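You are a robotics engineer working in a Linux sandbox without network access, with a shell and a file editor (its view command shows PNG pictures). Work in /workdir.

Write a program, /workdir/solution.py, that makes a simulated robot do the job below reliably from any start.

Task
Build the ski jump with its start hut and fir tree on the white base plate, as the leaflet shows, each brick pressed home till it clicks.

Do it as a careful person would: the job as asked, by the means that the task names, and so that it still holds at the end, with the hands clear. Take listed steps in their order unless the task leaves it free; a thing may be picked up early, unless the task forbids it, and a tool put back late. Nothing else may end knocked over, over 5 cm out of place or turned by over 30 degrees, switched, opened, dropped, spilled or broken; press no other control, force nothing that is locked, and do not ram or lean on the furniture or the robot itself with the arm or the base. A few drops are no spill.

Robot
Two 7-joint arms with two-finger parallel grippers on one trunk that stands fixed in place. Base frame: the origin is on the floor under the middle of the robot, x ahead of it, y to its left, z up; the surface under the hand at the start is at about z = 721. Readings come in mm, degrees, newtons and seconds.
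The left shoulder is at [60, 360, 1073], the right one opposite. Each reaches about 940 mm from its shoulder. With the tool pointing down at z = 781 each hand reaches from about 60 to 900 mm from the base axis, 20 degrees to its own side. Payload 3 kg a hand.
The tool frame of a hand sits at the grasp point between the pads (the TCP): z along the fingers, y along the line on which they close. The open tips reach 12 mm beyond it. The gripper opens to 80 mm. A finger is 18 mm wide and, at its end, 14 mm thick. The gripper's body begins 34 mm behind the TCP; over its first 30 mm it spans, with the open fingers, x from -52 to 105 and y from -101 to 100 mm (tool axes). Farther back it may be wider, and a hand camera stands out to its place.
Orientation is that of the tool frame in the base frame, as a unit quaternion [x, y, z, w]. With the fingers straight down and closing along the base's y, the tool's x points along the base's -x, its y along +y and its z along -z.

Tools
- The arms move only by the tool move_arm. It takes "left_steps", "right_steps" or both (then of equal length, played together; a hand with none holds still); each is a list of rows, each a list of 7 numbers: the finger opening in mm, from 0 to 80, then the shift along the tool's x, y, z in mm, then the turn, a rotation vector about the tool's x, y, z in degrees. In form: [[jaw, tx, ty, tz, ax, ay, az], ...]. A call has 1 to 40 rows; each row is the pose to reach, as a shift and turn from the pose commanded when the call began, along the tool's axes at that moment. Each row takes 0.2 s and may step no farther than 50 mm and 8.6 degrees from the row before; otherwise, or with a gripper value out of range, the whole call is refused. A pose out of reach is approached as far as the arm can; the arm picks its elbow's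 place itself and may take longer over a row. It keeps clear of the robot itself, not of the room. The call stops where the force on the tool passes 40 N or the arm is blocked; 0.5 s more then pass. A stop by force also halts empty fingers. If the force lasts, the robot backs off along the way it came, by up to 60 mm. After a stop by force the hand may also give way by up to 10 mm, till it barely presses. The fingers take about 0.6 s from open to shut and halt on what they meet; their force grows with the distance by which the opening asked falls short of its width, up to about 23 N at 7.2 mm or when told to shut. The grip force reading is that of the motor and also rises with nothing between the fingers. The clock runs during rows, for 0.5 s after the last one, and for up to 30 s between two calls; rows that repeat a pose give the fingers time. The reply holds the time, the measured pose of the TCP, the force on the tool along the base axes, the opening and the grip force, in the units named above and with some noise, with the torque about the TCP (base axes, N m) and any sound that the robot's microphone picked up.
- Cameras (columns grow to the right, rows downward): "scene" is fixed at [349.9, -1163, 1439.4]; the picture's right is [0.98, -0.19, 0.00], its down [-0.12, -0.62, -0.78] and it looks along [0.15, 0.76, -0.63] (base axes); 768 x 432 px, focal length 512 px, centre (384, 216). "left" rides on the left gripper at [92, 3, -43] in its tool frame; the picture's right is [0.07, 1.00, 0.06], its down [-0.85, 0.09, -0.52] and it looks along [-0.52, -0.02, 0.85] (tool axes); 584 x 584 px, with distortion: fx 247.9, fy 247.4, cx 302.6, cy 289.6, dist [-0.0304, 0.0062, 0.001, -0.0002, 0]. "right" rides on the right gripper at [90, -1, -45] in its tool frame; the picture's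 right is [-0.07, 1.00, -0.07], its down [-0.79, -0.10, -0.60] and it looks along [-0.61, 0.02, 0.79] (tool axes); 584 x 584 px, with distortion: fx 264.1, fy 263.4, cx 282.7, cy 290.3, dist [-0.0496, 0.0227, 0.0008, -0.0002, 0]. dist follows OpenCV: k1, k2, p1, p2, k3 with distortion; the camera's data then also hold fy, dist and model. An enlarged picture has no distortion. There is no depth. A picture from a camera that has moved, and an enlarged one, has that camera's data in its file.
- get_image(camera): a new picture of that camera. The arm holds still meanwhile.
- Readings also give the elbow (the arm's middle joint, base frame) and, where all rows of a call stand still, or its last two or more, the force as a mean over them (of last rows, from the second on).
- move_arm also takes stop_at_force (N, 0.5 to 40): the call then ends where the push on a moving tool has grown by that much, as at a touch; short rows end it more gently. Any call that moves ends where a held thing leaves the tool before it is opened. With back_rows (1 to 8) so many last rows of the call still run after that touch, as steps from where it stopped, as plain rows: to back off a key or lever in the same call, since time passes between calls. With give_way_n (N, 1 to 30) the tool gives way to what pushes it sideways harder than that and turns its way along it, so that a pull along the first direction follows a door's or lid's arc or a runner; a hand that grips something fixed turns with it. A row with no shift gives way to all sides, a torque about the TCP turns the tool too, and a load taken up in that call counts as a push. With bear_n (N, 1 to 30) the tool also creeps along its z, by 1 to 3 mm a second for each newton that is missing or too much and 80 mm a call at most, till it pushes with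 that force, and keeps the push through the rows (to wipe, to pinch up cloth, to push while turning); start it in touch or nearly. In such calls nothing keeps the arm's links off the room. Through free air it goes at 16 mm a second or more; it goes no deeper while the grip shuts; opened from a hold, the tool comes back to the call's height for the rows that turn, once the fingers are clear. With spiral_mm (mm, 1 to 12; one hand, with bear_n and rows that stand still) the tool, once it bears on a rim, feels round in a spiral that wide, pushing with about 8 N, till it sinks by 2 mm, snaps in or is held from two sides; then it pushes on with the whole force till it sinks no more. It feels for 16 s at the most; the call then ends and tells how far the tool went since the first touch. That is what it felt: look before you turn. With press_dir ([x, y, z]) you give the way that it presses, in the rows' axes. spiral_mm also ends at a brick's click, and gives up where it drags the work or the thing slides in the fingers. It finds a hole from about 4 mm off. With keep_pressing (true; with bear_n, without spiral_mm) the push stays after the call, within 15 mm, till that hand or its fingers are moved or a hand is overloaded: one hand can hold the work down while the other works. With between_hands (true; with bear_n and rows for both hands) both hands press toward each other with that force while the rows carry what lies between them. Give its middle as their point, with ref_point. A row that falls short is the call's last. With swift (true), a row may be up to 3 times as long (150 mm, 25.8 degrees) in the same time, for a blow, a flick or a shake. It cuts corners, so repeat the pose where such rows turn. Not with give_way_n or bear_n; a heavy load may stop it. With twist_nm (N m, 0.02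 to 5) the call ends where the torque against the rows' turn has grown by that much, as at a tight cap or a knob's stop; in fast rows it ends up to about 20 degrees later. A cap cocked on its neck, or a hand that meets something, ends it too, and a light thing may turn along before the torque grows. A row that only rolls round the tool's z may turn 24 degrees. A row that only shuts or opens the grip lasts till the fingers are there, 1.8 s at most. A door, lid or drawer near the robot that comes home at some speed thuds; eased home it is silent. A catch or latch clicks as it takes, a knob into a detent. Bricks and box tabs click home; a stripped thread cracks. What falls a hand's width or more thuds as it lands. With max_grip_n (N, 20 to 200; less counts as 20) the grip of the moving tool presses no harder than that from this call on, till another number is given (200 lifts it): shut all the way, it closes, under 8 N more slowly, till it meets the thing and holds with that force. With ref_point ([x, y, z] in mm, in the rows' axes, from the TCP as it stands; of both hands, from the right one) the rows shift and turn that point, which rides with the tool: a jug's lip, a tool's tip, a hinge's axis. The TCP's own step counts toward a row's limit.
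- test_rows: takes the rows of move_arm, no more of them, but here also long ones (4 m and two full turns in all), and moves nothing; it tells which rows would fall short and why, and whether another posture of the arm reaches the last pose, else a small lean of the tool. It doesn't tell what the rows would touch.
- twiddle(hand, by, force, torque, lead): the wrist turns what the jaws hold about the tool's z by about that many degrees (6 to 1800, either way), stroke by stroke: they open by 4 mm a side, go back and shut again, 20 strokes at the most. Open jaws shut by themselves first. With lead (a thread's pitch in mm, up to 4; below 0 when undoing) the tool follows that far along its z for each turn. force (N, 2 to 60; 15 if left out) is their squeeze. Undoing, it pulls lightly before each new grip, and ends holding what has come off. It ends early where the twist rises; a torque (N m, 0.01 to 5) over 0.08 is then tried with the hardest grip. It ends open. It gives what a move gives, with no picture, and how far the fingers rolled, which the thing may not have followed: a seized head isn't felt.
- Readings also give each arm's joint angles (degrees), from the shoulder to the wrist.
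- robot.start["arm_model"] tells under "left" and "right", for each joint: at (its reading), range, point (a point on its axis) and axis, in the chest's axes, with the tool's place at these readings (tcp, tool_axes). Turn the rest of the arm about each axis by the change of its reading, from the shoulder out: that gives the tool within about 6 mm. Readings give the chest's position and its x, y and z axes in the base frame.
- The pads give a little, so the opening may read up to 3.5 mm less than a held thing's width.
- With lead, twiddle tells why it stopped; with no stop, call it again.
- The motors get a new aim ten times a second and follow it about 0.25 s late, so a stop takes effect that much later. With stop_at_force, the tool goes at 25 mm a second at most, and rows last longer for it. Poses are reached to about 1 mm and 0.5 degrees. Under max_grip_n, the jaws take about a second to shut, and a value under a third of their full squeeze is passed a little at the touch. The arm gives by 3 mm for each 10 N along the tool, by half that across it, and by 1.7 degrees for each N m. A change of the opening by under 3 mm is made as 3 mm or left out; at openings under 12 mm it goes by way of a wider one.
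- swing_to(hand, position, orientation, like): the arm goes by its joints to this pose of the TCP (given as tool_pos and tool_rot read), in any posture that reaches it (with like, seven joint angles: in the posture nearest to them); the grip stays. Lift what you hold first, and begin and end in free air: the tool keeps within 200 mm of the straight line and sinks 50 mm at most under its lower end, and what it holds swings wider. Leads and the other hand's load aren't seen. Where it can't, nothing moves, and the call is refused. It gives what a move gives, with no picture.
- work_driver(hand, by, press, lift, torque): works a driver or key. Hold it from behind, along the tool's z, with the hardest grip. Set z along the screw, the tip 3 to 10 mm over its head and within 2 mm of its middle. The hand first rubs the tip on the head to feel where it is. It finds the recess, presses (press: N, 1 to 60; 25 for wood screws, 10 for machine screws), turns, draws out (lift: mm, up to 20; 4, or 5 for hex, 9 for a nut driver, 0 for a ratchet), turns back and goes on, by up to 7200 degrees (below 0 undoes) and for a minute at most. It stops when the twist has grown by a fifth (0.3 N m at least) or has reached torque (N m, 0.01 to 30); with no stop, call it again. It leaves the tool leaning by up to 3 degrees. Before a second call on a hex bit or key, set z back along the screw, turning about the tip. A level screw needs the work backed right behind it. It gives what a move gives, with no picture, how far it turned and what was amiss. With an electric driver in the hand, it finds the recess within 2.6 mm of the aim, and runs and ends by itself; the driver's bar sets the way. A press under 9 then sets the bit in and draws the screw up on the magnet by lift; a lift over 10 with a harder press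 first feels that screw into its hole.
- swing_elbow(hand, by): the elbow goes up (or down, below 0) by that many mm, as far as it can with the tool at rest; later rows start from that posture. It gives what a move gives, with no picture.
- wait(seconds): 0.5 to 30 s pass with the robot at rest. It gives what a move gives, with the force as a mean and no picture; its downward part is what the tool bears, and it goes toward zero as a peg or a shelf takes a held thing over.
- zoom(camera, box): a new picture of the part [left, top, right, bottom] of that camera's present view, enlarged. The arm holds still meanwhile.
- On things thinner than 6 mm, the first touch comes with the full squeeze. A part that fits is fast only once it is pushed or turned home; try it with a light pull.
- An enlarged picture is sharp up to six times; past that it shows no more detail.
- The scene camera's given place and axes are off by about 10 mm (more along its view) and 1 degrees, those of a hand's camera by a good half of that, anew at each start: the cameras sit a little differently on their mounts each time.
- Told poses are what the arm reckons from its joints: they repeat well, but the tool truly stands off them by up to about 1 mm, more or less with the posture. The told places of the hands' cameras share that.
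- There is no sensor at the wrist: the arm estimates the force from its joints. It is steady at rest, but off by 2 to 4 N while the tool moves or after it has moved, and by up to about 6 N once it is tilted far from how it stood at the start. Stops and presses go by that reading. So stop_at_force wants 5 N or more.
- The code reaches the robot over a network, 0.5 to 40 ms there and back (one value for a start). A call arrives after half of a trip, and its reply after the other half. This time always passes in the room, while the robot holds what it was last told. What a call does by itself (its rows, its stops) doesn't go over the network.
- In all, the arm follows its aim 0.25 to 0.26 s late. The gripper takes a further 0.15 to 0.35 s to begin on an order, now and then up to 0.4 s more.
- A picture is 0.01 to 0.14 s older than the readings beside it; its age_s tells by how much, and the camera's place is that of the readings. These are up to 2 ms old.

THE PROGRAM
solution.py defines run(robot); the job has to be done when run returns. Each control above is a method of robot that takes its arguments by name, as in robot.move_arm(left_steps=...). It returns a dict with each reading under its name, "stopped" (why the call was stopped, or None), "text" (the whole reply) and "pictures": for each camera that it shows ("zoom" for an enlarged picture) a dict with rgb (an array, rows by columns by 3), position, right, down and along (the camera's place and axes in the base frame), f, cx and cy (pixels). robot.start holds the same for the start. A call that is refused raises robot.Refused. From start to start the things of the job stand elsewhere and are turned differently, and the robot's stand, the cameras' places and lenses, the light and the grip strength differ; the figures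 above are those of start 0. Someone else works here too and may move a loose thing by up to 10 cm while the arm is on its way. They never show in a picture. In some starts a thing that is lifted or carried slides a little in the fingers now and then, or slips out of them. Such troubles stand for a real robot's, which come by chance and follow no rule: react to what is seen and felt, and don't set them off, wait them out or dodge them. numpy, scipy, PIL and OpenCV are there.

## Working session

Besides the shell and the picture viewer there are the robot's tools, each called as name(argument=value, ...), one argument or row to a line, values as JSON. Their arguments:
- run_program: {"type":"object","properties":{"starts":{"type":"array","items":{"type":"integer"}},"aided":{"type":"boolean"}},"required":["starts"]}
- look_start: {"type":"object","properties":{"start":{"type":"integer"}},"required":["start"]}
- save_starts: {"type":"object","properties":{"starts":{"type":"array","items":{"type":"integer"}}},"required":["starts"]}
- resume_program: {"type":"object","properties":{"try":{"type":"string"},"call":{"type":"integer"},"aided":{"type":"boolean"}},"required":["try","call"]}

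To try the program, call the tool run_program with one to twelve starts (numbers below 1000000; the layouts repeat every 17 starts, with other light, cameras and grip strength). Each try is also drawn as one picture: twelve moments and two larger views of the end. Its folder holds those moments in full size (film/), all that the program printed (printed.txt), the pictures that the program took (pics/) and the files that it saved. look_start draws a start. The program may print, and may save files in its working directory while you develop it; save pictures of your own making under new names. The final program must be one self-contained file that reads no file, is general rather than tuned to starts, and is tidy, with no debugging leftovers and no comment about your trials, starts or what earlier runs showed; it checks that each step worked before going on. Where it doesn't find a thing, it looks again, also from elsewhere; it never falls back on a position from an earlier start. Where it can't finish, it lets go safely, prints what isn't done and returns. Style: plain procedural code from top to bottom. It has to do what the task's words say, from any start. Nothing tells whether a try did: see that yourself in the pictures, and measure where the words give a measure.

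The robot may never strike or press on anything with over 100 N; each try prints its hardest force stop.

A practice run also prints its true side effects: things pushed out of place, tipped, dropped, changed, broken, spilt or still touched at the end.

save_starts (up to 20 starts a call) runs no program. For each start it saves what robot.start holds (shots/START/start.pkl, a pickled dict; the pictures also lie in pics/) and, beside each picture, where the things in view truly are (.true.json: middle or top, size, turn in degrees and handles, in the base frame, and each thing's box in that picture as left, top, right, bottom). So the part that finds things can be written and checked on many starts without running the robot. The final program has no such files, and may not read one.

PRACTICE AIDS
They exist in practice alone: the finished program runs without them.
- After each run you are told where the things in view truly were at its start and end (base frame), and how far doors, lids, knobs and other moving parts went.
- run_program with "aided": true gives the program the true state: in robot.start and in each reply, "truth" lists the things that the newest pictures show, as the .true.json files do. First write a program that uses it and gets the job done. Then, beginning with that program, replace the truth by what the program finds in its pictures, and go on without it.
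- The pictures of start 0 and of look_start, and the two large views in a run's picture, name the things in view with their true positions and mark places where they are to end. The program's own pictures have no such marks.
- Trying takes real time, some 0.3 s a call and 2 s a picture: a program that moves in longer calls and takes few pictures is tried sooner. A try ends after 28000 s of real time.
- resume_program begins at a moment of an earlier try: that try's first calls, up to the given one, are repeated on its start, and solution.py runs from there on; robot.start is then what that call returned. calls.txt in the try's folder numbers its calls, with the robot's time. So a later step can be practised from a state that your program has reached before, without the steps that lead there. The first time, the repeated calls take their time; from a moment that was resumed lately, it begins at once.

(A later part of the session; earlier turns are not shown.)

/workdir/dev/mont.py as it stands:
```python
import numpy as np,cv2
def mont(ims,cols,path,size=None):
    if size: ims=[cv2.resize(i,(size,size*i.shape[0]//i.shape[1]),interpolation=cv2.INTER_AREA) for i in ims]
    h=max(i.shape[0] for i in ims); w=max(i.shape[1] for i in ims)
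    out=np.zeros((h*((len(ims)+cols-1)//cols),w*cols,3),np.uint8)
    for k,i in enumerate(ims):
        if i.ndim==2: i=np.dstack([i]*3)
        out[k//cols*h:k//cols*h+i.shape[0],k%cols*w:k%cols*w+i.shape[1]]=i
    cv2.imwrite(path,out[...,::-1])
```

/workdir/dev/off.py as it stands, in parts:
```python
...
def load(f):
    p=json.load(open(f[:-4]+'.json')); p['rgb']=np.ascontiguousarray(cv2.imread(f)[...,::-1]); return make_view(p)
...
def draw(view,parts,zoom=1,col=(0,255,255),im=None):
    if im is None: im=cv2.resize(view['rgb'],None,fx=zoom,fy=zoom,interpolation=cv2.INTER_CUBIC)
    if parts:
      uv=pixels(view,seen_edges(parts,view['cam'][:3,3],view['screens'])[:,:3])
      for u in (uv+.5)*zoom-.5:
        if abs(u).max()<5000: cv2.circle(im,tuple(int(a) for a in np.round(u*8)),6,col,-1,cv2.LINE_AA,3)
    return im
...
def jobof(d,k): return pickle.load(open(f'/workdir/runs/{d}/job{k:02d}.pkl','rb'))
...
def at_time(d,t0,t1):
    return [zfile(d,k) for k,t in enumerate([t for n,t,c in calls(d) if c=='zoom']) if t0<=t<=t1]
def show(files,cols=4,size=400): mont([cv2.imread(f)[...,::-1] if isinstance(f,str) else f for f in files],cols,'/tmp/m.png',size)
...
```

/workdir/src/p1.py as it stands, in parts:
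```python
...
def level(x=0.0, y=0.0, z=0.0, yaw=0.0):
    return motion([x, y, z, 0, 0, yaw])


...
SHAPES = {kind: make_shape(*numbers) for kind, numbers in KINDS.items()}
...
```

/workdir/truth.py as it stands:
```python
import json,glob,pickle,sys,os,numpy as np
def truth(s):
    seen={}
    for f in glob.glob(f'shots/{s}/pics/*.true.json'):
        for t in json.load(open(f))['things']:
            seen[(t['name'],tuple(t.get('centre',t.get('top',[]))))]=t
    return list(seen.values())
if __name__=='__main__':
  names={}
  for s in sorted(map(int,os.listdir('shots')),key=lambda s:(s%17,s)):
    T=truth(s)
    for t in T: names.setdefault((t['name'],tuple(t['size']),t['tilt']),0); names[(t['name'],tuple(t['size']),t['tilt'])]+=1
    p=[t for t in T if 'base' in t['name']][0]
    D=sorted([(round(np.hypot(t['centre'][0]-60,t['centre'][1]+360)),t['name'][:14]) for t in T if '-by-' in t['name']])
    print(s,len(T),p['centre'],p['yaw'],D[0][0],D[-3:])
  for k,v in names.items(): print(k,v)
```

View /workdir/runs/031_start113/film.png

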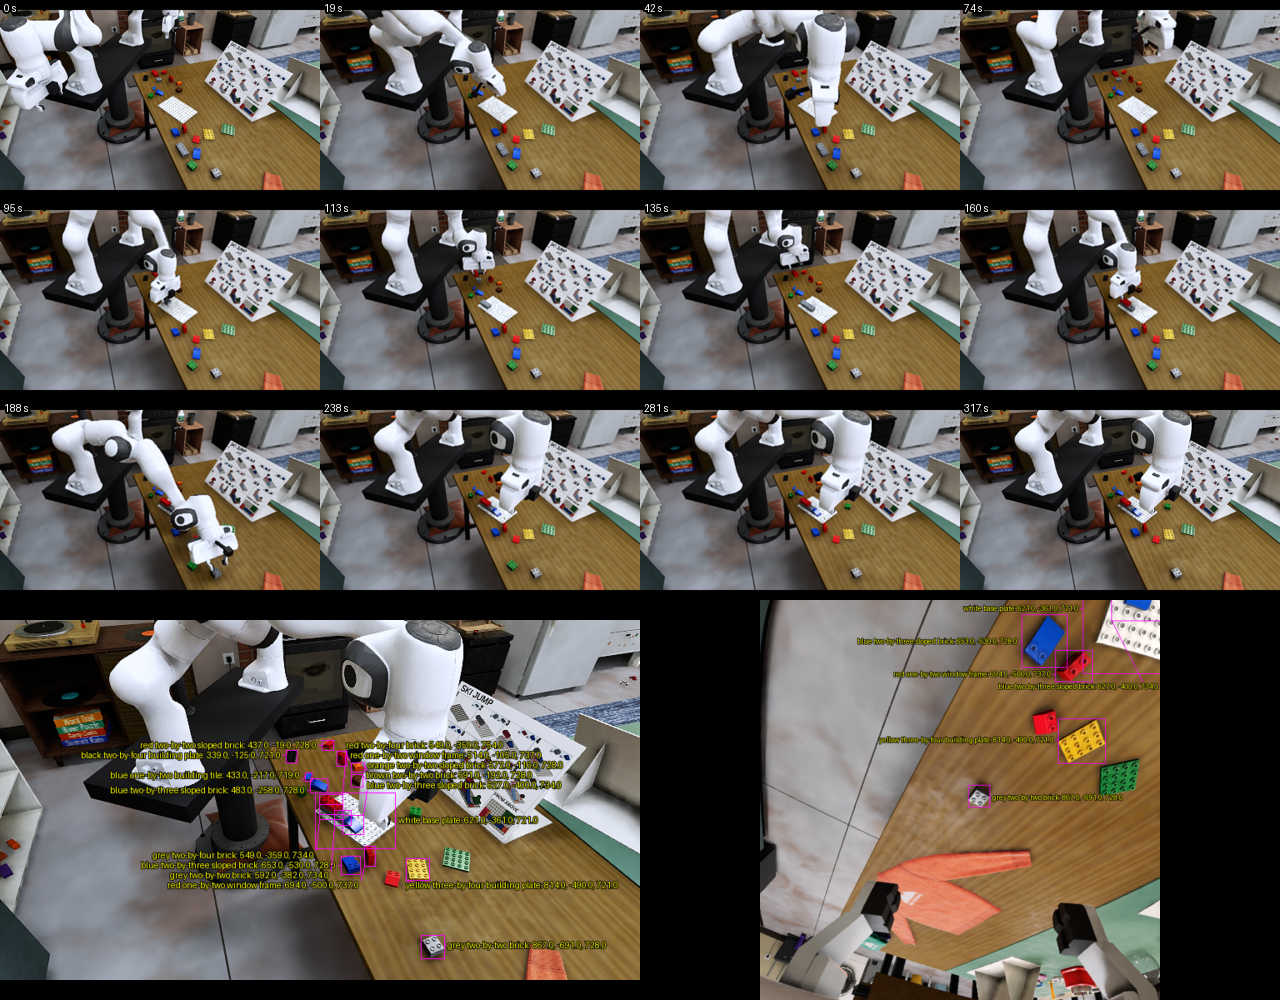

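```bash
cd /workdir && grep -l blocked runs/*/printed.txt; awk '/^STEP/{n++} n>=7' runs/031_start103/printed.txt | sed 's/  */ /g' | cut -c1-230 | grep -v " at \[" | head -24; echo ......; awk '/^STEP/{n++} n==14' runs/031_start105/printed.txt | sed 's/  */ /g' | cut -c1-150 | grep -v " at \[" | head -60
```

```text
runs/031_start113/printed.txt
STEP ('blue', 'tile', 9.5, 2, 0, 90) 240.1
 take tile [ 476.58 -132.3 723.73 0. 0. 130.99] twist -33 cost 2.59 jaw 46 up [ 0. 0. -1.]
 seen [ 0.82 0.41 -0.03 0. 0. -0.38] 0.89 45 24
 down [ 0.02 -0.18 -0.39 -0.11 -0.04 0.11] [-1.7 0.1 -0.2]
 shut 31.2 20.4 [-1.8 -0.1 -0.2]
 LOST 252.8 ('tile', array([ 595.8, -278.6, 830.4])) True 5.5
 STOP 252.8 stopped in row 11 (right hand): the held thing left the tool; the commanded pose is now the measured one [ 595.8 -278.6 830.4] [-3.6 0.9 0.6]
 refound [-0.11 0.39 0. 0. 0. 0.08] 0.87
search [ 584.49 -278.52 723.73]
 fallen [ 592. -248. 738.] [-0. 0. -1.] 0.9 52
 swung [-6.3, 8.2, 6.7, 104.8, -0.9, 67.2, -44.4]
 take tile [ 592.15 -247.51 740.95 -171.96 -52.98 0.04] twist 142 cost 36.79 jaw 30 up [-0.34 -0. -0.94]
 seen [-0. 0. -0. -0. 0. 0.] 0.0 0 0
 refound [ 0.09 -0.01 0. 0. 0. -0.01] 0.87
search [ 584.55 -258.59 723.73]
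 fallen [ 592. -248. 738.] [ 0. 0.01 -1. ] 0.86 52
 take tile [ 592.03 -247.89 740.9 -171.68 -52.81 -0.28] twist 142 cost 35.79 jaw 30 up [-0.34 -0.01 -0.94]
 seen [ 0. 0. 0. -0. -0. -0.] 0.0 0 0
 refound [-0.06 -0.03 0. 0. 0. 0.02] 0.87
search [ 584.48 -258.58 723.73]
 fallen [ 592. -248. 738.] [-0. 0. -1.] 0.88 56
 take tile [ 591.92 -247.55 741.15 52.87 -171.98 -0.08] twist 142 cost 36.79 jaw 30 up [-0.34 -0. -0.94]
 seen [-0. 0. 0. 0. 0. -0.] 0.0 0 0
 refound [ 0.24 0.21 0. 0. 0. -0.01] 0.87
......
STEP ('black', '2x4 plate', 1, 2, 16, 90) 474.1
 take 2x4 plate [301.41 -75.01 718.37 0. 0. 116.65] twist 22 cost 1.31 jaw 46 up [ 0. 0. -1.]
 seen [ 0.06 -0.83 -1.08 0. 0. -0.24] 0.6 64 21
 down [ 0.23 0.03 -0.2 -0.35 0.08 -0.41] [-1.2 0.4 1.1]
 shut 30.8 38.0 [-1.2 0.2 1.1]
 model [ 1.11 0.33 -0.84 -0.28 -0.24 -0.29] 0.6 426 1568
 in hand [ 0.5 -0.43 0. -0.32 0.04 -0.07] 0.8 1
 slack 35.6 side -90 twist -6 [-16.7, 15.4, 24.6, 134.5, -11.8, 32.1, -30.8]
 steer [-0.11 0.33 5.8 0.29 -0.02 0.28] [-1.1 -0.5 -0.5]
 heard pop
 dab [-0.01 0.33 4.8 -0.48 0.02 -0.18] [-4.2 -0.4 9.8] aim [ 0.06 -0.17]
 in hand [ 0.03 -0.01 -0.02 -0.01 0.04 -0.03] 0.79 1
 dab [ 0.19 0.33 4.8 -0.21 0.26 -0.18] [-4.6 -0.1 10. ] aim [ 0.06 -0.33]
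 in hand [-0.02 0. 0.01 0.01 0.02 0. ] 0.77 1
 heard click
 dab [0.09 0.03 4.8 0.13 0.04 0.18] [-3.8 -0.3 10.1] aim [-0.03 -0.5 ]
 in hand [ 0.01 0. -0. -0.02 0.03 -0. ] 0.79 1
 model [ 0.02 0.05 -0.11 -0.19 -0.22 0.01] 0.59 395 1573
 in hand [-0.03 -0. 0.02 0.02 -0.01 0.01] 0.79 1
 slack 35.7 side -90 twist -6 [-16.7, 15.6, 24.5, 134.4, -11.2, 32.1, -31.4]
 steer [-0.47 0.09 5.91 -0.12 0.08 0.15] [0. 2. 0.7]
 heard pop
 dab [ 0.53 0.09 5.01 -0.31 0.25 0.15] [-3.4 1.2 9.9] aim [ 0.23 -0.04]
 in hand [ 0.06 0.01 -0.02 0.04 0.02 -0. ] 0.79 1
 dab [-0.17 0.09 5.21 0.14 0.07 -0.37] [-2.6 1.4 9.5] aim [-0.03 -0.09]
 in hand [-0.02 -0.01 0.01 -0.01 0.02 -0. ] 0.78 1
 dab [-0.17 -0.01 5.01 -0.06 0.24 0.15] [-3. 1.1 9.3] aim [ 0.05 -0.13]
 in hand [ 0.01 0.01 -0. 0.03 0.02 0.01] 0.79 1
 model [-0.5 -0.5 0.1 -0.12 -0.17 0.14] 0.6 415 1567
 in hand [-0.03 -0.01 0.02 -0.02 -0.01 0.01] 0.79 1
 slack 35.7 side -90 twist -6 [-16.4, 15.6, 24.3, 134.3, -11.1, 32.2, -31.4]
 steer [-0.04 0.21 5.99 -0.01 -0.01 0.02] [-1.3 0.7 0.2]
 heard click, pop
 dab [ 0.06 0.11 4.69 -0.26 0.26 0.02] [-3.9 0.4 10. ] aim [ 0.02 -0.11]
 in hand [ 0.03 -0. -0.02 -0.04 0.04 -0.04] 0.79 1
 dab [ 0.06 0.11 4.69 -0.21 0.15 0.02] [-3.7 0.4 9.9] aim [-0.01 -0.16]
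 in hand [-0. 0. 0.01 -0. 0.02 0. ] 0.78 1
 dab [0.06 0.21 4.89 0.09 0.04 0.02] [-3.2 1. 9.8] aim [-0.04 -0.22]
 in hand [-0.02 -0. 0.01 -0. 0.02 -0.01] 0.77 1
 heard click
 model [ 0.09 0.07 -0.01 -0.1 -0.21 0.01] 0.59 401 1570
 in hand [-0. 0.01 0.01 0.08 -0.02 0.05] 0.8 1
 slack 35.6 side -90 twist -6 [-18.2, 15.7, 26.0, 134.6, -12.6, 32.0, -30.2]
 steer [-0.06 0.42 5.66 -0.08 0.2 0.02] [ 1.3 -0.5 0. ]
 dab [0.24 0.12 5.16 0.11 0.04 0.02] [-0.4 -1.4 9.9] aim [ 0.03 -0.21]
 in hand [ 0. -0.01 0. -0.01 0.03 -0.03] 0.79 1
 dab [ 0.34 0.32 4.16 -0.04 0.09 0.02] [-1.9 -0.2 8. ] aim [-0.09 -0.27]
 in hand [ 0.03 -0.01 -0.01 -0.05 -0.01 -0.02] 0.78 1
 dab [-0.06 0.12 4.16 -0.04 0.09 0.02] [-2. -0.7 7.6] aim [-0.26 -0.42]
 in hand [-0. 0.01 0.01 0.02 0. 0.01] 0.79 1
 model [-3.4 -0.22 -0.09 -0.37 -0.17 0.58] 0.62 435 1565
 in hand [-0.02 0.02 0.01 0.1 -0.02 0.06] 0.8 1
 slack 35.8 side -90 twist -6 [-18.0, 15.5, 25.8, 134.6, -12.4, 32.0, -30.3]
 steer [-0.29 0.25 6.15 0.23 0.07 -0.14] [-0.6 -0.2 0.6]
 dab [ 0.21 0.65 5.05 -0.19 -0.12 -0.04] [-3. -0.5 10.5] aim [ 0.15 -0.12]
 in hand [ 0.01 -0.02 -0.01 -0.09 0.01 -0.04] 0.79 1
 dab [ 0.21 -0.35 5.15 -0.25 -0.27 -0.04] [-0.2 0.1 8.5] aim [ 0.04 -0.45]
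 in hand [ 0. -0.01 0.01 -0.01 -0.01 -0.01] 0.78 1
 dab [ 0.11 -0.05 3.75 0.14 0.28 -0.04] [-2.7 0.4 6.9] aim [-0.06 -0.27]
 in hand [-0. 0.01 -0. 0.04 0.02 0.01] 0.77 1
```

```bash
cd /workdir && awk '/^STEP/{n++} n==14' runs/031_start105/printed.txt | sed 's/  */ /g' | cut -c1-130 | grep -v -E " at \[|in hand \[ ?-?0\.[0 ]|steer" | tail -n +34; echo; awk '/^STEP/{n++} n==16' runs/031_start105/printed.txt | sed 's/  */ /g' | cut -c1-130 | grep -v -E " at \[|in hand \[ ?-?0\.[0 ]|steer"
```

```text
 dab [ 0.21 0.65 5.05 -0.19 -0.12 -0.04] [-3. -0.5 10.5] aim [ 0.15 -0.12]
 dab [ 0.21 -0.35 5.15 -0.25 -0.27 -0.04] [-0.2 0.1 8.5] aim [ 0.04 -0.45]
 dab [ 0.11 -0.05 3.75 0.14 0.28 -0.04] [-2.7 0.4 6.9] aim [-0.06 -0.27]
 model [-2.16 0.13 0.1 -0.41 -0.13 -0.09] 0.62 445 1579
 slack 35.9 side -90 twist -6 [-17.7, 15.3, 25.7, 135.1, -12.3, 31.7, -30.7]
 dab [ 0.47 0.63 4.97 0.11 -0.06 0.03] [-2.3 -1.2 10.2] aim [-0.04 -0.16]
 dab [-0.03 0.13 4.87 0.01 -0.11 0.03] [-3.4 -1.4 10.1] aim [-0.27 -0.48]
 dab [-0.23 0.03 4.97 -0.04 -0. 0.03] [-3.9 -1.5 10. ] aim [-0.26 -0.54]
 model [ 0.19 -0.24 -0.15 -0.51 -0.1 -0.01] 0.62 440 1587
 slack 35.9 side -90 twist -6 [-17.7, 15.0, 25.8, 135.4, -11.5, 31.6, -31.3]
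 dab [ 0.52 -0.02 3.92 0.02 0.14 0.14] [-1.6 -1.2 6.7] aim [0.29 0.11]
 dab [-0.18 0.18 3.92 0.02 0.14 0.04] [-2.2 -0.6 6.4] aim [0.03 0.12]
 dab [0.02 0.18 3.92 0.02 0.14 0.04] [-2.4 -1.2 6.8] aim [0.12 0.03]
 put down [ 671.07 -147.18 718.37 0. 0. 59.91] up 1.0 [ 0. 0. -1.]
 unload [ 0.5 -0.5 0.3]
 take 2x4 plate [ 671.07 -147.18 718.37 0. 0. 59.91] twist -4 cost 1.37 jaw 46 up [ 0. 0. -1.]
 seen [-0.24 1.15 -0.67 0. 0. -0.3 ] 0.59 68 14
 down [-0.2 0.88 -0.2 0. -0. 0.01] [-1.3 -0.4 0.2]
 shut 30.8 38.2 [-1.2 -0.4 0.2]
 model [-2.37 -0.76 0.02 -0.48 -0.13 0.26] 0.62 422 1548
 in hand [ 0.55 -0.41 -0.27 0.02 0.12 0.06] 0.8 1
 slack 36.2 side -90 twist -6 [-17.0, 15.1, 25.2, 135.1, -12.2, 31.8, -30.3]
 dab [ 0.1 0.25 3.78 -0.1 -0.21 0.17] [-2.1 -2.2 6.8] aim [0.1 0.08]
 dab [ 0. 0.35 3.78 0.17 0.04 -0.19] [-2. -2.1 7.2] aim [ 0.05 -0.05]
 dab [ 0.3 -0.25 3.78 0.12 0.14 -0.19] [-2.2 -1.3 7.4] aim [ 0.05 -0.22]
 model [-1.73 -0.33 0.14 -0.53 -0.11 -0.01] 0.63 450 1568
 slack 36.3 side -90 twist -6 [-19.0, 14.8, 27.2, 135.9, -13.3, 31.3, -29.4]
 dab [ 0.31 0.29 4.59 -0.11 0.1 0.17] [-1.7 -0.5 8.5] aim [-0. -0.2]
 dab [0.11 0.29 3.69 0.04 0.05 0.17] [-3.8 -0.4 6.3] aim [-0.16 -0.34]
 dab [ 0.21 0.29 3.69 0.08 -0.32 -0.34] [-2.2 1.6 3.5] aim [-0.21 -0.49]
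 model [-4.06 -1.19 -0.06 -0.54 -0.11 0.62] 0.62 420 1551
 slack 36.3 side -90 twist -6 [-19.1, 14.7, 27.4, 136.2, -12.4, 31.2, -30.5]
 dab [0.04 0.45 3.56 0.09 0.12 0.03] [-3.3 0.3 6.2] aim [ 0.13 -0.22]
 press -1.0 [0.24 0.55 3.26 0.09 0.12 0.03] [-3. -1.4 9.2]
 heard click
 press -2.8 [ 0.24 0.15 1.06 0.04 -0.03 0.03] [-1.2 -0.1 8.6]
 unload [-0.6 0.3 -0.2]
 model [-0.27 0.5 -0.27 -0.47 -0.07 -0.06] 0.61 385 1418
 seated [ 0.19 -0.24 0.58 -0.27 -0.18 -0.21] 0.74

STEP ('red', '2x2 slope', 1, 1, 17, -90) 645.6
 take 2x2 slope [ 790.2 -613.58 718.37 0. 0. -75.06] twist 79 cost 1.54 jaw 46 up [ 0. 0. -1.]
 seen [-0.29 1. -0.26 0. 0. 0.27] 0.74 57 -27
 down [-0.02 -0.12 -0.19 -0.14 -0.18 0.1 ] [0. 1.1 1.1]
 shut 30.8 37.9 [0.2 1.2 1.3]
 model [ 0.57 0.74 -0.43 -0.31 -0.16 -0.33] 0.56 451 1822
 in hand [-0.28 0.65 -0.46 0.59 -0.15 -0.61] 0.77 1
 slack 7.5 side -89 twist -4 [-23.1, 10.6, 30.7, 139.7, -9.9, 31.6, -34.3]
 dab [ 0.18 0.18 5.59 -0.3 -0.12 -0.19] [-1.2 0. 8.7] aim [ 0.11 -0.04]
 dab [ 0.28 0.18 5.59 -0.3 -0.12 -0.04] [-2.4 -0.3 11. ] aim [ 0.02 -0.13]
 dab [-0.72 -0.02 5.59 -0.14 -0.17 -0.19] [-2.8 0. 11.2] aim [-0.13 -0.22]
 model [ 0.41 0.63 0.01 -0.34 -0.13 0.01] 0.57 438 1810
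 slack 7.6 side -89 twist -4 [-22.5, 10.6, 30.4, 139.4, -9.9, 32.1, -34.0]
 dab [ 0.69 0.24 3.89 0.18 0.01 -0.26] [-1.4 0.8 6.8] aim [ 0.41 -0.07]
 dab [-0.51 0.04 3.99 -0.39 -0.13 0.25] [-1.6 1. 7.2] aim [ 0.06 -0.19]
 dab [-0.31 0.14 3.99 0.23 -0.09 0.25] [-1.8 0.8 7.6] aim [ 0.32 -0.22]
 model [-0.22 -0.28 1.29 -0.17 0.23 0.26] 0.3 62 1813
 refound [-5.44 -0.1 0. 0. 0. 0.02] 0.61
 model [ 0.52 0.37 0.11 -0.3 -0.15 0.03] 0.56 451 1813
 in hand [-0.12 -0.03 -0.08 -0.05 -0.16 -0.06] 0.78 1
 slack 30.4 side -89 twist -4 [-23.5, 10.3, 31.7, 140.1, -9.7, 31.6, -33.9]
 dab [ 0.24 0.03 3.91 0.06 -0.36 0.11] [-0.1 -1.7 6.9] aim [0.43 0.09]
 in hand [0.12 0.03 0.06 0.05 0.09 0.04] 0.77 1
 dab [ 0.14 0.53 3.91 -0.03 0.1 0.11] [-2.6 0.1 6.8] aim [0.31 0.07]
 dab [-0.06 0.43 3.91 -0.03 0.1 0.11] [-2.6 0. 6.7] aim [ 0.24 -0.19]
 model [-1.49 -0.2 1.28 -0.1 0.37 0.16] 0.3 53 1834
 refound [-6.81 0.06 0. 0. 0. -0.1 ] 0.61
 model [ 0.46 0.25 0.16 -0.39 -0.15 -0. ] 0.58 448 1816
 in hand [-0.11 -0.04 -0.08 -0.08 -0.19 0.05] 0.78 1
 slack 7.7 side -89 twist -5 [-24.7, 9.9, 33.4, 140.6, -8.9, 31.8, -34.1]
 dab [ 0.7 0.46 4.76 -0.19 -0.13 -0.08] [-2.9 -0.1 10.5] aim [0.4 0.07]
 in hand [ 0.19 0.05 0.07 0.07 -0.06 0.09] 0.76 1
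 dab [ 0.4 0.46 4.76 -0.19 -0.13 -0.08] [-1.3 -0.2 10.7] aim [ 0.05 -0.16]
 dab [ 0.1 0.06 4.96 -0.15 -0.23 -0.08] [-2. -0.6 11.3] aim [-0.15 -0.38]
 model [ 0.21 1.13 -0.48 -0.3 -0.16 -0.2 ] 0.57 463 1828
 in hand [-0.16 -0.04 -0.06 -0.04 0.03 -0.13] 0.79 1
 slack 7.6 side -89 twist -5 [-24.2, 9.9, 32.9, 140.7, -9.1, 31.6, -33.9]
 dab [ 0.29 0.52 5.63 -0.43 -0.29 0.08] [-4.7 -2.4 13.4] aim [ 0.25 -0.11]
 dab [ 0.09 0.42 2.83 0.04 0.05 -0.07] [ 0.2 -1.9 5.5] aim [ 0.11 -0.37]
 press -1.0 [-0.06 0.15 1.77 -0. 0.03 0.01] [-2.6 -1. 8.4]
 heard click
 press -2.8 [-0.16 0.15 1.47 0.05 -0.08 0.01] [-0.9 -0.6 9.8]
 unload [-0.2 -1.8 1.2]
 model [-0.91 -0.25 0.08 -0.48 -0.11 0.09] 0.59 438 1698
 seated [ 0.31 0.43 0.85 0.3 -0.24 -0.21] 0.73
```

```bash
cd /workdir && cat dev/off.py; ls runs/031_start105 | head -40; head -3 runs/031_start105/calls.txt | cut -c1-200; ls runs/031_start105/pics | tail -3
```

```text
import glob,json,time,pickle,sys
for f in sorted(glob.glob('/workdir/src/p[0-9].py')): exec(compile(open(f).read(),f,'exec'))
exec(open('/workdir/dev/mont.py').read())
sys.path.insert(0,'/workdir')
from truth import truth
np.set_printoptions(suppress=True,precision=2,linewidth=170)
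def load(f):
    p=json.load(open(f[:-4]+'.json')); p['rgb']=np.ascontiguousarray(cv2.imread(f)[...,::-1]); return make_view(p)
def zooms(d): return [load(f) for f in sorted(glob.glob(f'/workdir/runs/{d}/pics/*_zoom.png'))]
def draw(view,parts,zoom=1,col=(0,255,255),im=None):
    if im is None: im=cv2.resize(view['rgb'],None,fx=zoom,fy=zoom,interpolation=cv2.INTER_CUBIC)
    if parts:
      uv=pixels(view,seen_edges(parts,view['cam'][:3,3],view['screens'])[:,:3])
      for u in (uv+.5)*zoom-.5:
        if abs(u).max()<5000: cv2.circle(im,tuple(int(a) for a in np.round(u*8)),6,col,-1,cv2.LINE_AA,3)
    return im
import re
def calls(d): return [(int(a),float(b),c) for a,b,c in re.findall(r'(\d+) ([\d.]+) s (\w+)',open(f'/workdir/runs/{d}/calls.txt').read())]
def jobof(d,k): return pickle.load(open(f'/workdir/runs/{d}/job{k:02d}.pkl','rb'))
def zfile(d,n): return sorted(glob.glob(f'/workdir/runs/{d}/pics/*_zoom.png'),key=lambda f:int(f.split('/')[-1].split('_')[0]))[n]
def zview(d,n,job,jaw=40,mg=2):
    v=load(zfile(d,n)); v['tool']=v['told']@inv(job['mount']); v['cam']=v['told']@job['fix']; v['screens']=[(hand_shape(jaw,mg),v['tool'])]; return v
def step_zoom(d):
    clocks=[float(l.split()[-1]) for l in open(f'/workdir/runs/{d}/printed.txt') if l.startswith('STEP')]
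    C=calls(d); out=[]
    for c in clocks:
        k=max(i for i,a in enumerate(C) if a[1]<=c+.051 and a[2]=='move_arm')
        out.append(sum(a[2]=='zoom' for a in C[:k+2])-1)
    return out
def at_time(d,t0,t1):
    return [zfile(d,k) for k,t in enumerate([t for n,t,c in calls(d) if c=='zoom']) if t0<=t<=t1]
def show(files,cols=4,size=400): mont([cv2.imread(f)[...,::-1] if isinstance(f,str) else f for f in files],cols,'/tmp/m.png',size)
def case(f):
    job=pickle.load(open(f,'rb')); job.setdefault('hues',{s[:2]:HUES.get(s[0]) for s in STEPS})
    job['views']=[dict(v,tones=make_view(v)['tones']) for v in job.get('views') or [job['view']]]
    return job
def patch(v,p,r=45,zoom=4):
    im=draw(v,parts_of([p]),zoom); u=((pixels(v,middle_of(p))+.5)*zoom).astype(int)
    R=int(r*zoom*v['f']/norm(middle_of(p)-v['cam'][:3,3]))
    im=np.pad(im,((R,R),(R,R),(0,0))); u=np.clip(u,0,584*zoom)
    return cv2.resize(im[u[1]:u[1]+2*R,u[0]:u[0]+2*R],(400,400),interpolation=cv2.INTER_AREA)
calls.txt
film
film.png
job00.pkl
job01.pkl
job02.pkl
job03.pkl
job04.pkl
job05.pkl
job06.pkl
job07.pkl
job08.pkl
job09.pkl
job10.pkl
job11.pkl
job12.pkl
job13.pkl
job14.pkl
job15.pkl
job16.pkl
job17.pkl
job18.pkl
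job18_830.pkl
pics
printed.txt
solution.py
1 3.2 s move_arm
2 4.9 s move_arm
3 4.9 s zoom
724_zoom.png
733_zoom.json
733_zoom.png
```

```bash
cd /workdir && cat > dev/dabs.py <<'E'
import re,glob,sys,numpy as np
np.set_printoptions(suppress=True,precision=1,linewidth=200)
num=lambda l:[[float(x) for x in b.split()] for b in re.findall(r'\[([^\]]*)\]',l)]
B=[];allD=[]
for d in sorted(sum([glob.glob(f'/workdir/runs/{a}*') for a in sys.argv[1:]],[])):
    t=open(d+'/printed.txt').read(); row=[np.nan]*19
    for k,s in enumerate(t.split('\nSTEP ')[1:]):
        L=[l for l in s.split('\n') if re.match(r' *(dab|press|heard|unload)',l)]
        D=[];bias=None
        for i,l in enumerate(L):
            if 'dab' in l: D.append((num(l)[0][2],num(l)[1][2]))
            if 'unload' in l and i>1 and 'click' in L[i-2] and 'heard' not in L[i-1] and 'unload' not in L[i-1]: bias=num(L[i-1])[0][2]
        if bias is not None:
            row[k]=bias
            for j,(z,f) in enumerate(D): allD.append((k,z,z-bias,f,j==len(D)-1))
    B.append(row); print(d[-8:],' '.join('  . ' if np.isnan(x) else f'{x:4.1f}' for x in row))
A=np.array(allD)
for last in (1,0):
    S=A[A[:,4]==last]; print(last,len(S)); print(' z     ',np.histogram(S[:,1],np.arange(0,6.6,.3))[0]); print(' z-bias',np.histogram(S[:,2],np.arange(0,6.6,.3))[0])
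for k in range(19):
    S=A[(A[:,0]==k)&(A[:,4]==1)]
    if len(S): print(k,np.percentile(S[:,2],[0,50,100]),(A[:,0]==k).sum()-len(S),end='; ')
E
python dev/dabs.py 030 031
```

```text
start102 -0.2 -0.1 -0.3 -0.2  0.0 -0.2   .  -0.2  0.4 -0.1 -0.5  1.4 -0.3  0.6 -0.1  0.1   .   0.0 -0.3
start104 -0.8 -0.2 -0.4 -0.3 -0.1 -0.2   .  -0.4 -0.2  0.1  0.3 -0.1  0.3  0.4  0.1  0.7   .   0.2 -0.0
start106   .   0.3   .   0.7  0.2  0.2   .   0.1   .   0.1  0.2 -0.0 -0.1  0.4 -0.2  0.8   .   0.5  0.0
start107 -0.0  0.1  0.2 -0.0 -0.2 -0.2   .   0.1   .   0.2  0.1 -0.2 -0.2   .  -0.3 -0.1   .  -0.1 -0.4
start114 -0.0 -0.2   .   0.3 -0.1  0.2   .  -0.2  0.2  0.7  0.1 -0.4  0.1  0.0  0.1  0.3   .   0.3 -0.1
start117 -0.3 -0.3 -0.3 -0.0 -0.1  0.0   .  -0.1 -0.2  0.1  0.1 -0.5 -0.4  0.5 -0.2  0.9   .   0.1 -0.5
start103   .  -0.3 -0.8 -0.2  0.2 -0.0   .    .    .    .    .    .    .    .    .    .    .    .    . 
start105  0.1 -0.4 -0.4 -0.1 -0.1 -0.3   .  -0.3  0.3  0.4  0.1  0.2 -0.4  1.1  1.0  1.5   .   0.2 -0.3
start108   .  -0.1 -0.3  0.0  0.2 -0.3   .  -0.2 -0.4 -0.1 -0.4  0.0 -0.1 -0.0 -0.4  0.9   .   0.4  0.0
start109 -0.7  0.1 -0.4 -0.1 -0.1 -0.4   .  -0.5  0.1 -0.3 -0.2  0.2 -0.0  0.2  0.4  0.1   .   0.2  0.5
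start110 -0.3 -0.0   .   0.1 -0.3  0.0  0.2  0.2 -0.2  0.2 -0.1  0.1  0.1 -0.2   .  -0.6   .   0.2  0.1
start111  0.0 -0.1 -0.1  0.6 -0.0 -0.1   .  -0.2   .  -0.2  0.1 -0.4 -0.2 -0.4 -0.5 -0.3   .   0.2 -0.2
start112 -0.2 -0.1 -0.1  0.3  0.3  0.3   .   0.1 -0.1  0.2  0.2 -0.2  0.0  0.1  0.0 -0.0   .   0.2  0.2
start113 -0.1 -0.1 -0.5  0.1   .    .    .    .    .    .    .    .    .    .    .    .    .    .    . 
start115 -0.2 -0.3   .  -0.0 -0.2  0.2   .    .    .   0.2 -0.0 -0.0 -0.2  0.1 -0.5 -0.3   .   0.1 -0.3
start116   .  -0.3   .  -0.1 -0.3 -0.1   .   0.1  0.2  0.0 -0.1  0.3 -0.1  0.0 -0.7  0.1   .  -0.3 -0.2
start118 -0.1  0.2 -0.0 -0.1 -0.2 -0.1   .   0.2   .   0.4 -0.2 -0.3  0.1 -0.2 -0.5  0.0   .  -0.3 -0.6
1 249
 z      [  0   0   0   1   1   1   2   6  22  71 100  44   1   0   0   0   0   0   0   0   0]
 z-bias [  1   0   0   1   1   0   3   3  20  53 100  58   7   2   0   0   0   0   0   0   0]
0 103
 z      [ 0  0  0  0  0  0  0  0  0  0  0  0 34 31 11  9 11  3  4  0  0]
 z-bias [ 0  0  0  0  0  0  0  0  9 12  4  7 17 37  8  7  2  0  0  0  0]
0 [3.  3.3 3.7] 1; 1 [2.9 3.1 3.5] 6; 2 [3.  3.4 3.6] 6; 3 [2.5 3.1 3.7] 4; 4 [2.5 3.  3.4] 3; 5 [3.  3.3 3.6] 4; 6 [2.7 2.7 2.7] 0; 7 [2.8 3.2 3.5] 2; 8 [2.7 3.1 3.4] 11; 9 [2.7 3.  3.3] 3; 10 [1.  2.7 4. ] 4; 11 [0.  2.6 3. ] 3; 12 [2.7 3.1 3.5] 4; 13 [2.5 3.  3.2] 29; 14 [2.6 3.1 4. ] 5; 15 [1.4 2.9 3.4] 17; 17 [2.6 3.  3.3] 1; 18 [2.8 3.1 3.7] 0; 
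```

```bash
cd /workdir && awk '/^STEP/{n++} n==12' runs/031_start115/printed.txt | sed 's/  */ /g; s/\. / /g' | cut -c1-100 | grep -v -E " at \[|in hand \[ ?-?0\.[0 ]|steer|gone window" | tr '\n' '|' | cut -c1-4200; ls runs/031_start115/*.pkl | grep _.*_ | tr '\n' ' ' | sed 's#runs/031_start115/##g'
```

```text
STEP ('red', 'window', 1, 0.5, 10, 0) 439.4| take window [ 402.62 -261.39 713.73 0 0 112.52] twist -39 cost 1.42 jaw 46 up [ 0 0 -1.]| seen [ 0.04 -0.18 -0.23 0 0 -0.06] 0.83 72 42| down [ 0.37 0.35 -0.2 -0.11 -0.02 -0.14] [ 0.8 -0.2 -0.1]| shut 31.6 25.2 [ 0.8 -0.2 0 ]| LOST 450.5 ('window', array([ 497.8, -319.6, 832.2])) True 21.6| STOP 450.5 stopped in row 5 (right hand): the held thing left the tool; the commanded pose is now t| refound [-0.15 0.56 0 0 0 -0.13] 0.73|search [ 496.47 -310.66 713.73]| new window [ 524 -379 118.] 0.64 13 0.18 []| new 2x2 slope [ 511 -185 -128.] 0.54 6 0.53 []| take window [ 523.99 -378.89 713.73 0 0 117.76] twist 0 cost 1.38 jaw 55 up [ 0 0 -1.]| refound [-0.03 -0.21 0 0 0 0.04] 0.73|search [ 516.26 -370.72 713.73]| new window [ 545 -419 118.] 0.68 16 0.4 []| take window [ 545.15 -419.47 713.73 0 0 117.81] twist -10 cost 0.21 jaw 45 up [ 0 0 -1.]| refound [ 0.27 -0.1 0 0 0 -0.05] 0.73|search [ 536.3 -411.01 713.73]| fallen [ 545 -419 726.] [0 0 0.] 0 0| hint [ 577 -352 763.] [ 0.46 -0.86 -0.22] 0.47 7| hint [ 597 -448 747.] [-0.89 -0.45 0.02] 0.45 7|search [ 616.3 -511.01 713.73]| hint [ 613 -467 759.] [ 0.87 0.49 -0.03] 0.43 5|search [ 456.3 -311.01 713.73]| new window [ 523 -383 118.] 0.68 23 0.49 []| new window [ 537 -410 118.] 0.63 23 0.5 []| swung [-5.2, 8.2, 5.5, 104.8, -0.7, 67.2, -44.7]| take window [ 536.63 -409.69 713.73 0 0 117.7 ] twist 79 cost 1.43 jaw 21 up [-0.21 0 -0.98]| take window [ 522.61 -383.02 713.73 0 0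 117.76] twist -14 cost 0.68 jaw 41 up [ 0 0 -1.]| refound [-0.07 0.25 0 0 0 0.01] 0.73|search [ 516.49 -390.83 713.73]| new window [ 565 -459 118.] 0.69 22 0.42 []| take window [ 565.38 -459.34 713.73 0 0 118 ] twist -96 cost -0.51 jaw 29 up [ 0 0 -1.]| refound [ 0.04 -0.08 0 0 0 0.02] 0.72|search [ 556.43 -450.9 713.73]| fallen [ 565 -459 726.] [0 0 0.] 0 0| hint [ 605 -461 759.] [ 0.85 0.52 -0.14] 0.42 3|search [ 636.43 -550.9 713.73]|search [ 476.43 -350.9 713.73]| new window [ 530 -398 118.] 0.68 24 0.53 []| new window [ 544 -424 118.] 0.68 24 0.5 []| new window [ 564 -462 118.] 0.68 24 0.47 []| take window [ 564.15 -462.37 713.73 0 0 117.71] twist -96 cost -0.32 jaw 25 up [ 0 0 -1.]| seen [ 0.06 0.17 -0.09 0 0 0.04] 0.1 -34 -41| swung [-7.6, 8.2, 8.0, 104.9, -1.0, 67.0, -44.2]| take window [ 544.13 -424.19 713.73 0 0 117.74] twist 81 cost 0.01 jaw 25 up [ 0 0 -1.]| take window [ 530.34 -397.94 713.73 0 0 117.75] twist -12 cost 0.6 jaw 41 up [-0.45 0 -0.89]| refound [-0.15 0.08 0 0 0 -0.02] 0.73|search [ 536.44 -390.73 713.73]| fallen [ 530 -398 726.] [0 0 0.] 0 0| hint [ 515 -339 764.] [ 0.46 -0.89 0.02] 0.45 5|search [ 456.44 -490.73 713.73]|search [ 456.44 -270.73 713.73]| new window [ 524 -380 118.] 0.64 22 0.45 []| take window [ 523.54 -380.37 713.73 0 0 117.7 ] twist 1 cost 1.38 jaw 55 up [ 0 0 -1.]| refound [ 0.07 -0.05 0 0 0 -0 ] 0.73|search [ 516.43 -370.81 713.73]| new window [ 545 -420 118.] 0.66 15 0.35 []| take window [ 545.25 -419.52 713.73 0 0 117.78] twist -10 cost 0.21 jaw 45 up [ 0 0 -1.]| refound [ 0.2 0.02 0 0 0 -0.05] 0.7|search [ 536.54 -410.99 713.73]| fallen [ 545 -420 726.] [0 0 0.] 0 0| hint [ 598 -448 746.] [-0.87 -0.49 -0.04] 0.46 7| hint [ 514 -341 764.] [ 0.45 -0.89 0.03] 0.47 7|search [ 616.54 -510.99 713.73]|search [ 456.54 -310.99 713.73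]| new window [ 529 -396 118.] 0.7 24 0.49 []| swung [-10.5, 8.2, 11.1, 105.1, -1.7, 66.8, -43.7]| take window [ 529.41 -395.79 713.73 0 0 117.76] twist -13 cost 0.68 jaw 41 up [ 0 0 -1.]| refound [-0.28 0.04 0 0 0 0.07] 0.73|search [ 536.45 -390.72 713.73]| fallen [ 529 -396 726.] [0 0 0.] 0 0| hint [ 515 -340 764.] [ 0.46 -0.89 0.02] 0.47 6| hint [ 577 -351 767.] [ 0.56 -0.82 -0.12] 0.44 4|search [ 456.45 -470.72 713.73]| hint [ 512 -345 768.] [0.24 0.12 0.96] 0.43 4| hint [ 593 -442 739.] [-0.42 0.82 -0.39] 0.42 2|search [ 456.45 -250.72 713.73]| hint [ 510 -187 722.] [0.62 0.78 0.02] 0.79 57| hint [ 505 -187 722.] [ 0.78 -0.62 -0.02] 0.52 20| fallen [ 509 -186 722.] [-0.62 -0.78 -0 ] 0.78 52| swung [-7.8, 8.1, 8.2, 105.0, -1.2, 66.9, -44.0]| take window [ 521.45 -171.24 722.16 86.44 -30.09 -30.26] twist -15 cost 1.83 jaw 45 up [ 0 0 -1.]| seen [-0.08 -0.55 -0.11 0.26 -0.01 0.01] 0.81 68 49| do
job11_1022.pkl job11_1037.pkl job11_1085.pkl job11_1122.pkl job11_1161.pkl job11_1219.pkl job11_506.pkl job11_519.pkl job11_565.pkl job11_661.pkl job11_674.pkl job11_712.pkl job11_784.pkl job11_798.pkl job11_843.pkl job11_908.pkl job11_922.pkl job11_966.pkl 
```

```bash
cd /workdir && python - <<'E'
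exec(open('dev/off.py').read())
d='031_start115'
fs=at_time(d,450,490); print(fs)
job=jobof(d,11)
ims=[]
for f in fs[1:7]:
    v=load(f); v['cam']=v['told']@job['fix']
    ims.append(draw(v,[(SHAPES['window'],level(524,-379,713.7,118)),(SHAPES['window'],level(545,-419,713.7,118))]))
show(ims,3,460)
E
```

```text
['/workdir/runs/031_start115/pics/401_zoom.png', '/workdir/runs/031_start115/pics/403_zoom.png', '/workdir/runs/031_start115/pics/407_zoom.png', '/workdir/runs/031_start115/pics/410_zoom.png', '/workdir/runs/031_start115/pics/412_zoom.png', '/workdir/runs/031_start115/pics/415_zoom.png', '/workdir/runs/031_start115/pics/418_zoom.png']
```

View /tmp/m.png

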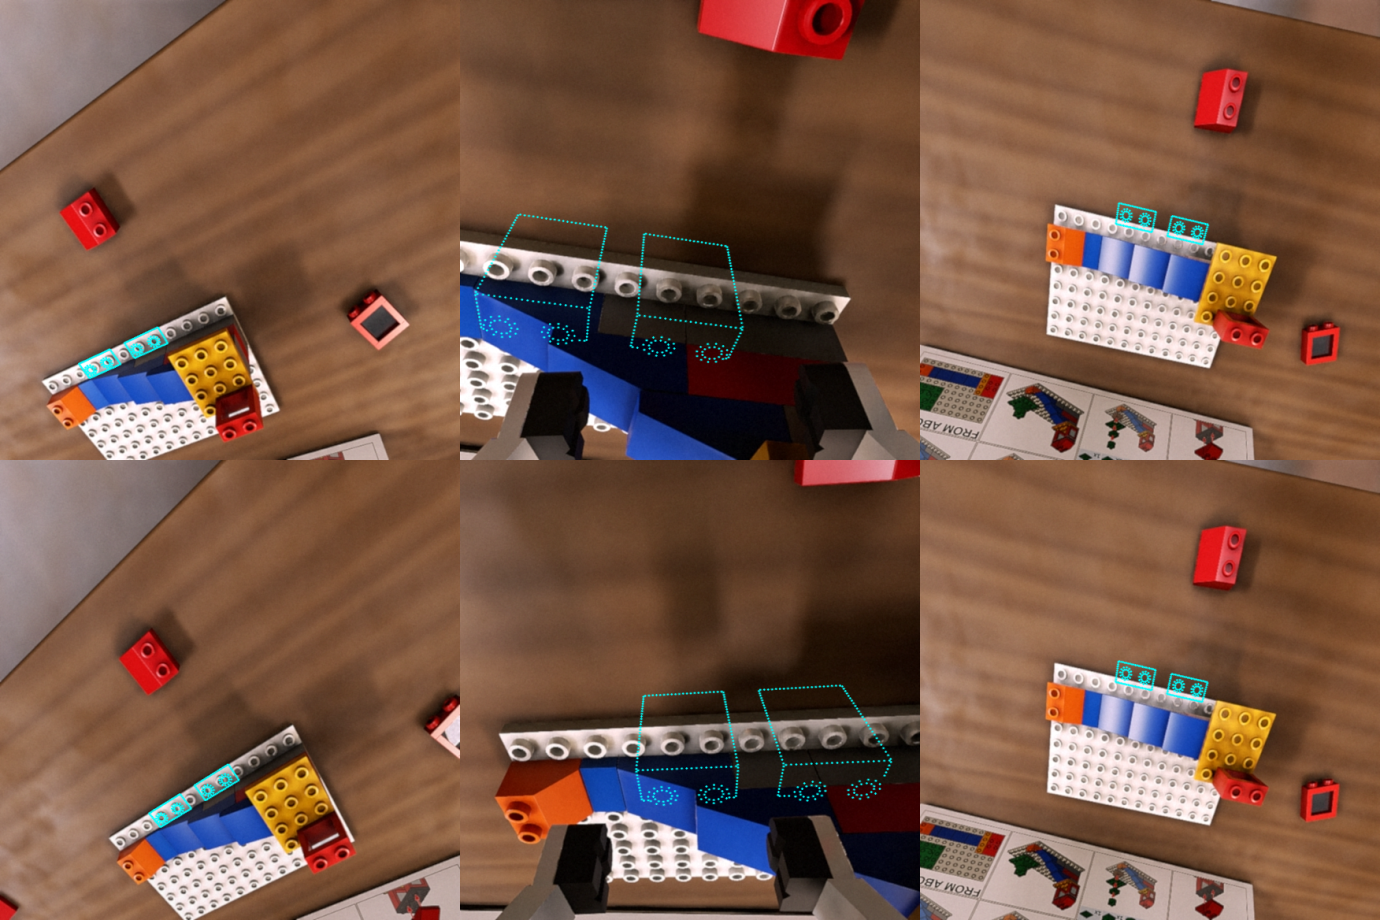

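```bash
cd /workdir && f(){ sed 's/  */ /g; s/\. / /g' runs/$1/printed.txt | cut -c1-200 | grep -B$3 -A$4 "STOP $2"; echo; }; f 031_start110 368.2 4 2; f 031_start111 406.2 9 2; f 031_start111 268.5 6 12; f 031_start112 318.7 5 4; f 031_start108 129.9 6 3; f 031_start115 1487 4 3; f 030_start102 147.2 4 2
```

```text
 take 3x4 plate [ 927.38 -404.82 729.23 0 0 20.6 ] twist -36 cost 3.32 jaw 71 up [-0.45 0 -0.89]
 at [ 902 -412 800.] off [-0.9 0.8 -0.1 0.3 -0.2 -0.2] tw -36 [ -0 66 -5 63 18 25 -21.]
 seen [-1.61 1.09 0.06 0 0 0.25] 0.76 141 18
 down [ 0.26 1.07 -0.24 -0.09 -0.22 0.1 ] [2 0.8 1.6]
 STOP 368.2 stopped in row 1 (right hand): the force on the tool passed its limit at 40 N (the readings are from after the stop); the commanded pose is now the measured one [ 901.2 -411.5 747.5] [0.6 
 shut 36.8 4.1 [0.6 0.8 1.2]
 at [ 722 -279 998.] off [ 0.6 1.2 -0.6 -0.2 0.1 -0.4] tw -1 [ 11 29 -3 87 -6 72 -40.]

 put down [ 674.25 -489.55 726.15 0 0 -0 ] up 1.0 [ 0.71 0 -0.71]
 in hand [ 0.15 -0.12 -0.22 -0.11 -0.09 -0.02] 0.87 1
 unload [-1 0.8 2.3]
 at [ 659 -360 1094.] off [-0.7 -0.1 0.5 0.1 0 0.2] tw 0 [ 69 32 -82 103 33 75 -67.]
 swung [-3.1, 8.1, 3.4, 104.8, -0.7, 67.2, -44.5]
 take 3x4 plate [ 674.25 -489.55 726.15 0 0 -0 ] twist 57 cost 1.69 jaw 78 up [ 0 0 -1.]
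 at [ 676 -488 794.] off [ 1.5 1.2 -0.6 -0 -0.2 0.2] tw 57 [-18 38 6 108 -6 34 -98.]
 seen [ 0.15 0.67 -0.27 0 0 0.3 ] 0.91 226 73
 down [-1.37 -1.81 -0.02 0.08 0.08 0.14] [-2.6 0 5.4]
 STOP 406.2 stopped in row 1 (right hand): the force on the tool passed its limit at 40 N (the readings are from after the stop); the commanded pose is now the measured one [ 676.1 -487.4 739.4] [-0.3
 shut 62.9 24.4 [-0.3 0.1 1.7]
 at [ 639 -320 982.] off [ 0.2 -0.3 0.3 -0.1 0.1 0.1] tw -1 [ 4 15 1 111 -8 62 -38.]

 in hand [-0.19 -2.87 1.59 -1.67 2.77 4.7 ] 0.81 1
 slack -5.8 side -5 twist 125 [-5.2, 38.3, 4.5, 111.0, -5.5, 30.8, -170.8]
 at [ 660 -468 793.] off [-0.2 -0.1 0.1 0 0.2 0.3] tw 55 [ -0 36 -10 112 14 33 -111.]
 put down [ 660.11 -466.22 726.15 0 0 4.76] up 1.0 [-0.03 0 -1 ]
 free [ 0.05 -0.5 0.19 0.14 -0.09 0.46] 0.74
 in hand [ 0.06 -0.05 -0.05 0.08 -0.1 0.07] 0.74 1
 STOP 268.5 stopped in row 11 (right hand): the force on the tool changed by as much as was asked; the commanded pose now lies on the row's line, as far along as the tool got [ 660.4 -467.6 748.3] [-1
 unload [-1.1 0 0.8]
 take tile [ 660.11 -466.22 726.15 0 0 4.76] twist 60 cost 2.46 jaw 46 up [ 0 0 -1.]
 at [ 660 -470 795.] off [-0.4 -0.2 0.7 0.1 0.3 0 ] tw 60 [ -1 36 -10 113 11 33 -112.]
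 gone tile [ 660.11 -466.22]
 new tile [ 660 -463 0.] 0.95 -133 0.76 []
 take tile [ 660.07 -463.19 726.15 0 0 0.27] twist 55 cost 2.47 jaw 46 up [ 0 0 -1.]
 at [ 660 -467 794.] off [-0.3 0.5 0.3 -0.3 0.2 -0.1] tw 55 [ 1 36 -11 113 11 32 -108.]
 seen [-0.41 0.06 -0.11 0 0 0.08] 0.94 50 26
 down [ 0.46 0.09 -0.46 -0.16 0.32 0.19] [-1.6 -0.2 -0.2]
 shut 30.9 23.8 [-1.7 -0.2 -0.3]
 LOST 282.1 ('tile', array([ 659.3, -466.9, 790.2])) True 0.0
 STOP 282.1 stopped in row 3 (right hand): the held thing left the tool; the commanded pose is now the measured one [ 659.3 -466.9 790.2] [-3.4 -1.6 -0.4]

 down [-0.01 0.19 -1.02 -0.01 -0.07 0.15] [-1.7 0.7 2.7]
 shut 30.8 43.9 [-2.2 0.8 4.6]
 at [ 492 -164 787.] off [-0.1 -0.3 0.4 -0.2 -0.1 -0.2] tw 141 [ -51 51 58 140 -141 28 -86.]
 put down [ 495.75 -161.82 716.8 -0 -0 -150 ] up 1.0 [ 0.57 0 -0.82]
 in hand [ 0.6 -0.05 0.49 0.18 0.22 -0.09] 0.87 1
 STOP 318.7 stopped in row 12 (right hand): the force on the tool changed by as much as was asked; the commanded pose now lies on the row's line, as far along as the tool got [ 491.6 -164.4 739.8] [ 1
 unload [ 1.9 -0.3 0.8]
 at [ 659 -360 1093.] off [-0.7 0.2 0.3 -0.2 0.2 0 ] tw 0 [-67 27 78 104 -28 72 -27.]
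 swung [2.8, 8.1, -3.1, 105.0, 0.7, 66.8, -45.4]
 take 2x3 slope [ 495.75 -161.82 716.8 -0 -0 -150 ] twist -39 cost 1.62 jaw 46 up [ 0 0 -1.]

 press -2.2 [ 0.21 -0.13 3.09 0.06 -0.25 0.02] [-2.1 0.7 12.9]
 press -4.0 [ 0.31 -0.13 3.09 -0.08 -0.33 0.02] [-3.4 1 17.9]
 press -5.8 [ 0.31 -0.33 3.09 0.06 -0.25 0.02] [-4.3 1.1 22.6]
 press -7.6 [ 0.51 -0.13 1.29 -0.19 -0.31 -0.11] [-1.6 -2.2 19.3]
 heard click
 press -9.4 [ 0.51 -0.23 0.59 -0.06 -0.22 0.02] [-2 0.2 22.9]
 STOP 129.9 stopped in row 2 (right hand): the force on the tool passed its limit at 40 N (the readings are from after the stop); the commanded pose is now the measured one [ 491.4 -422.4 766.1] [0.9 
 model [ 0.14 0.25 -0.25 0.05 0.13 0.01] 0.54 68 868
 seated [ 1.04 0.05 -0.83 0.15 -0.17 -0.03] 0.72
STEP ('grey', '2x2 brick', 5, 2, 0, 0) 131.6

 press 1.4 [ 0.31 -0.26 3.92 -0.16 -0.04 0.15] [-1.7 0 6.7]
 press -0.4 [ 0.41 -0.26 3.82 -0.16 -0.04 0.15] [-2.6 0.2 8.6]
 press -2.2 [ 0.31 -0.26 2.02 -0.28 -0.23 0.05] [-0.6 -0.7 8.4]
 heard click
 STOP 1487.0 stopped in row 1 (right hand): the force on the tool passed its limit at 40 N (the readings are from after the stop); the commanded pose is now the measured one [ 647.6 -400.1 762.9] [-0.
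 press 1.1 [ 0.91 -0.26 1.12 -0.16 -0.04 0.05] [-0.2 0.3 -0.7]
 model [ 0.62 0.76 0.23 0.07 -0.1 0.03] 0.68 259 907
 seated [-0.46 -0.06 -0.5 -0.13 0.05 0.07] 0.78

 press -2.8 [-0.12 -0.24 2.66 -0.16 -0.13 0.1 ] [-3.5 0.4 13.5]
 press -4.6 [-0.02 -0.04 2.26 -0.11 -0.03 0.1 ] [-3.8 0.8 17.2]
 press -6.4 [-0.02 0.06 2.16 -0.11 -0.03 -0 ] [-2.9 -0.1 19.7]
 heard click
 STOP 147.2 stopped in row 1 (right hand): the force on the tool passed its limit at 40 N (the readings are from after the stop); the commanded pose is now the measured one [ 500.6 -418.7 772.5] [1 0.
 press -0.3 [ 0.28 -0.44 -0.34 -0.01 -0.08 -0 ] [-0.5 1.4 3 ]
 unload [ 2.1 -1.5 -0.8]
```

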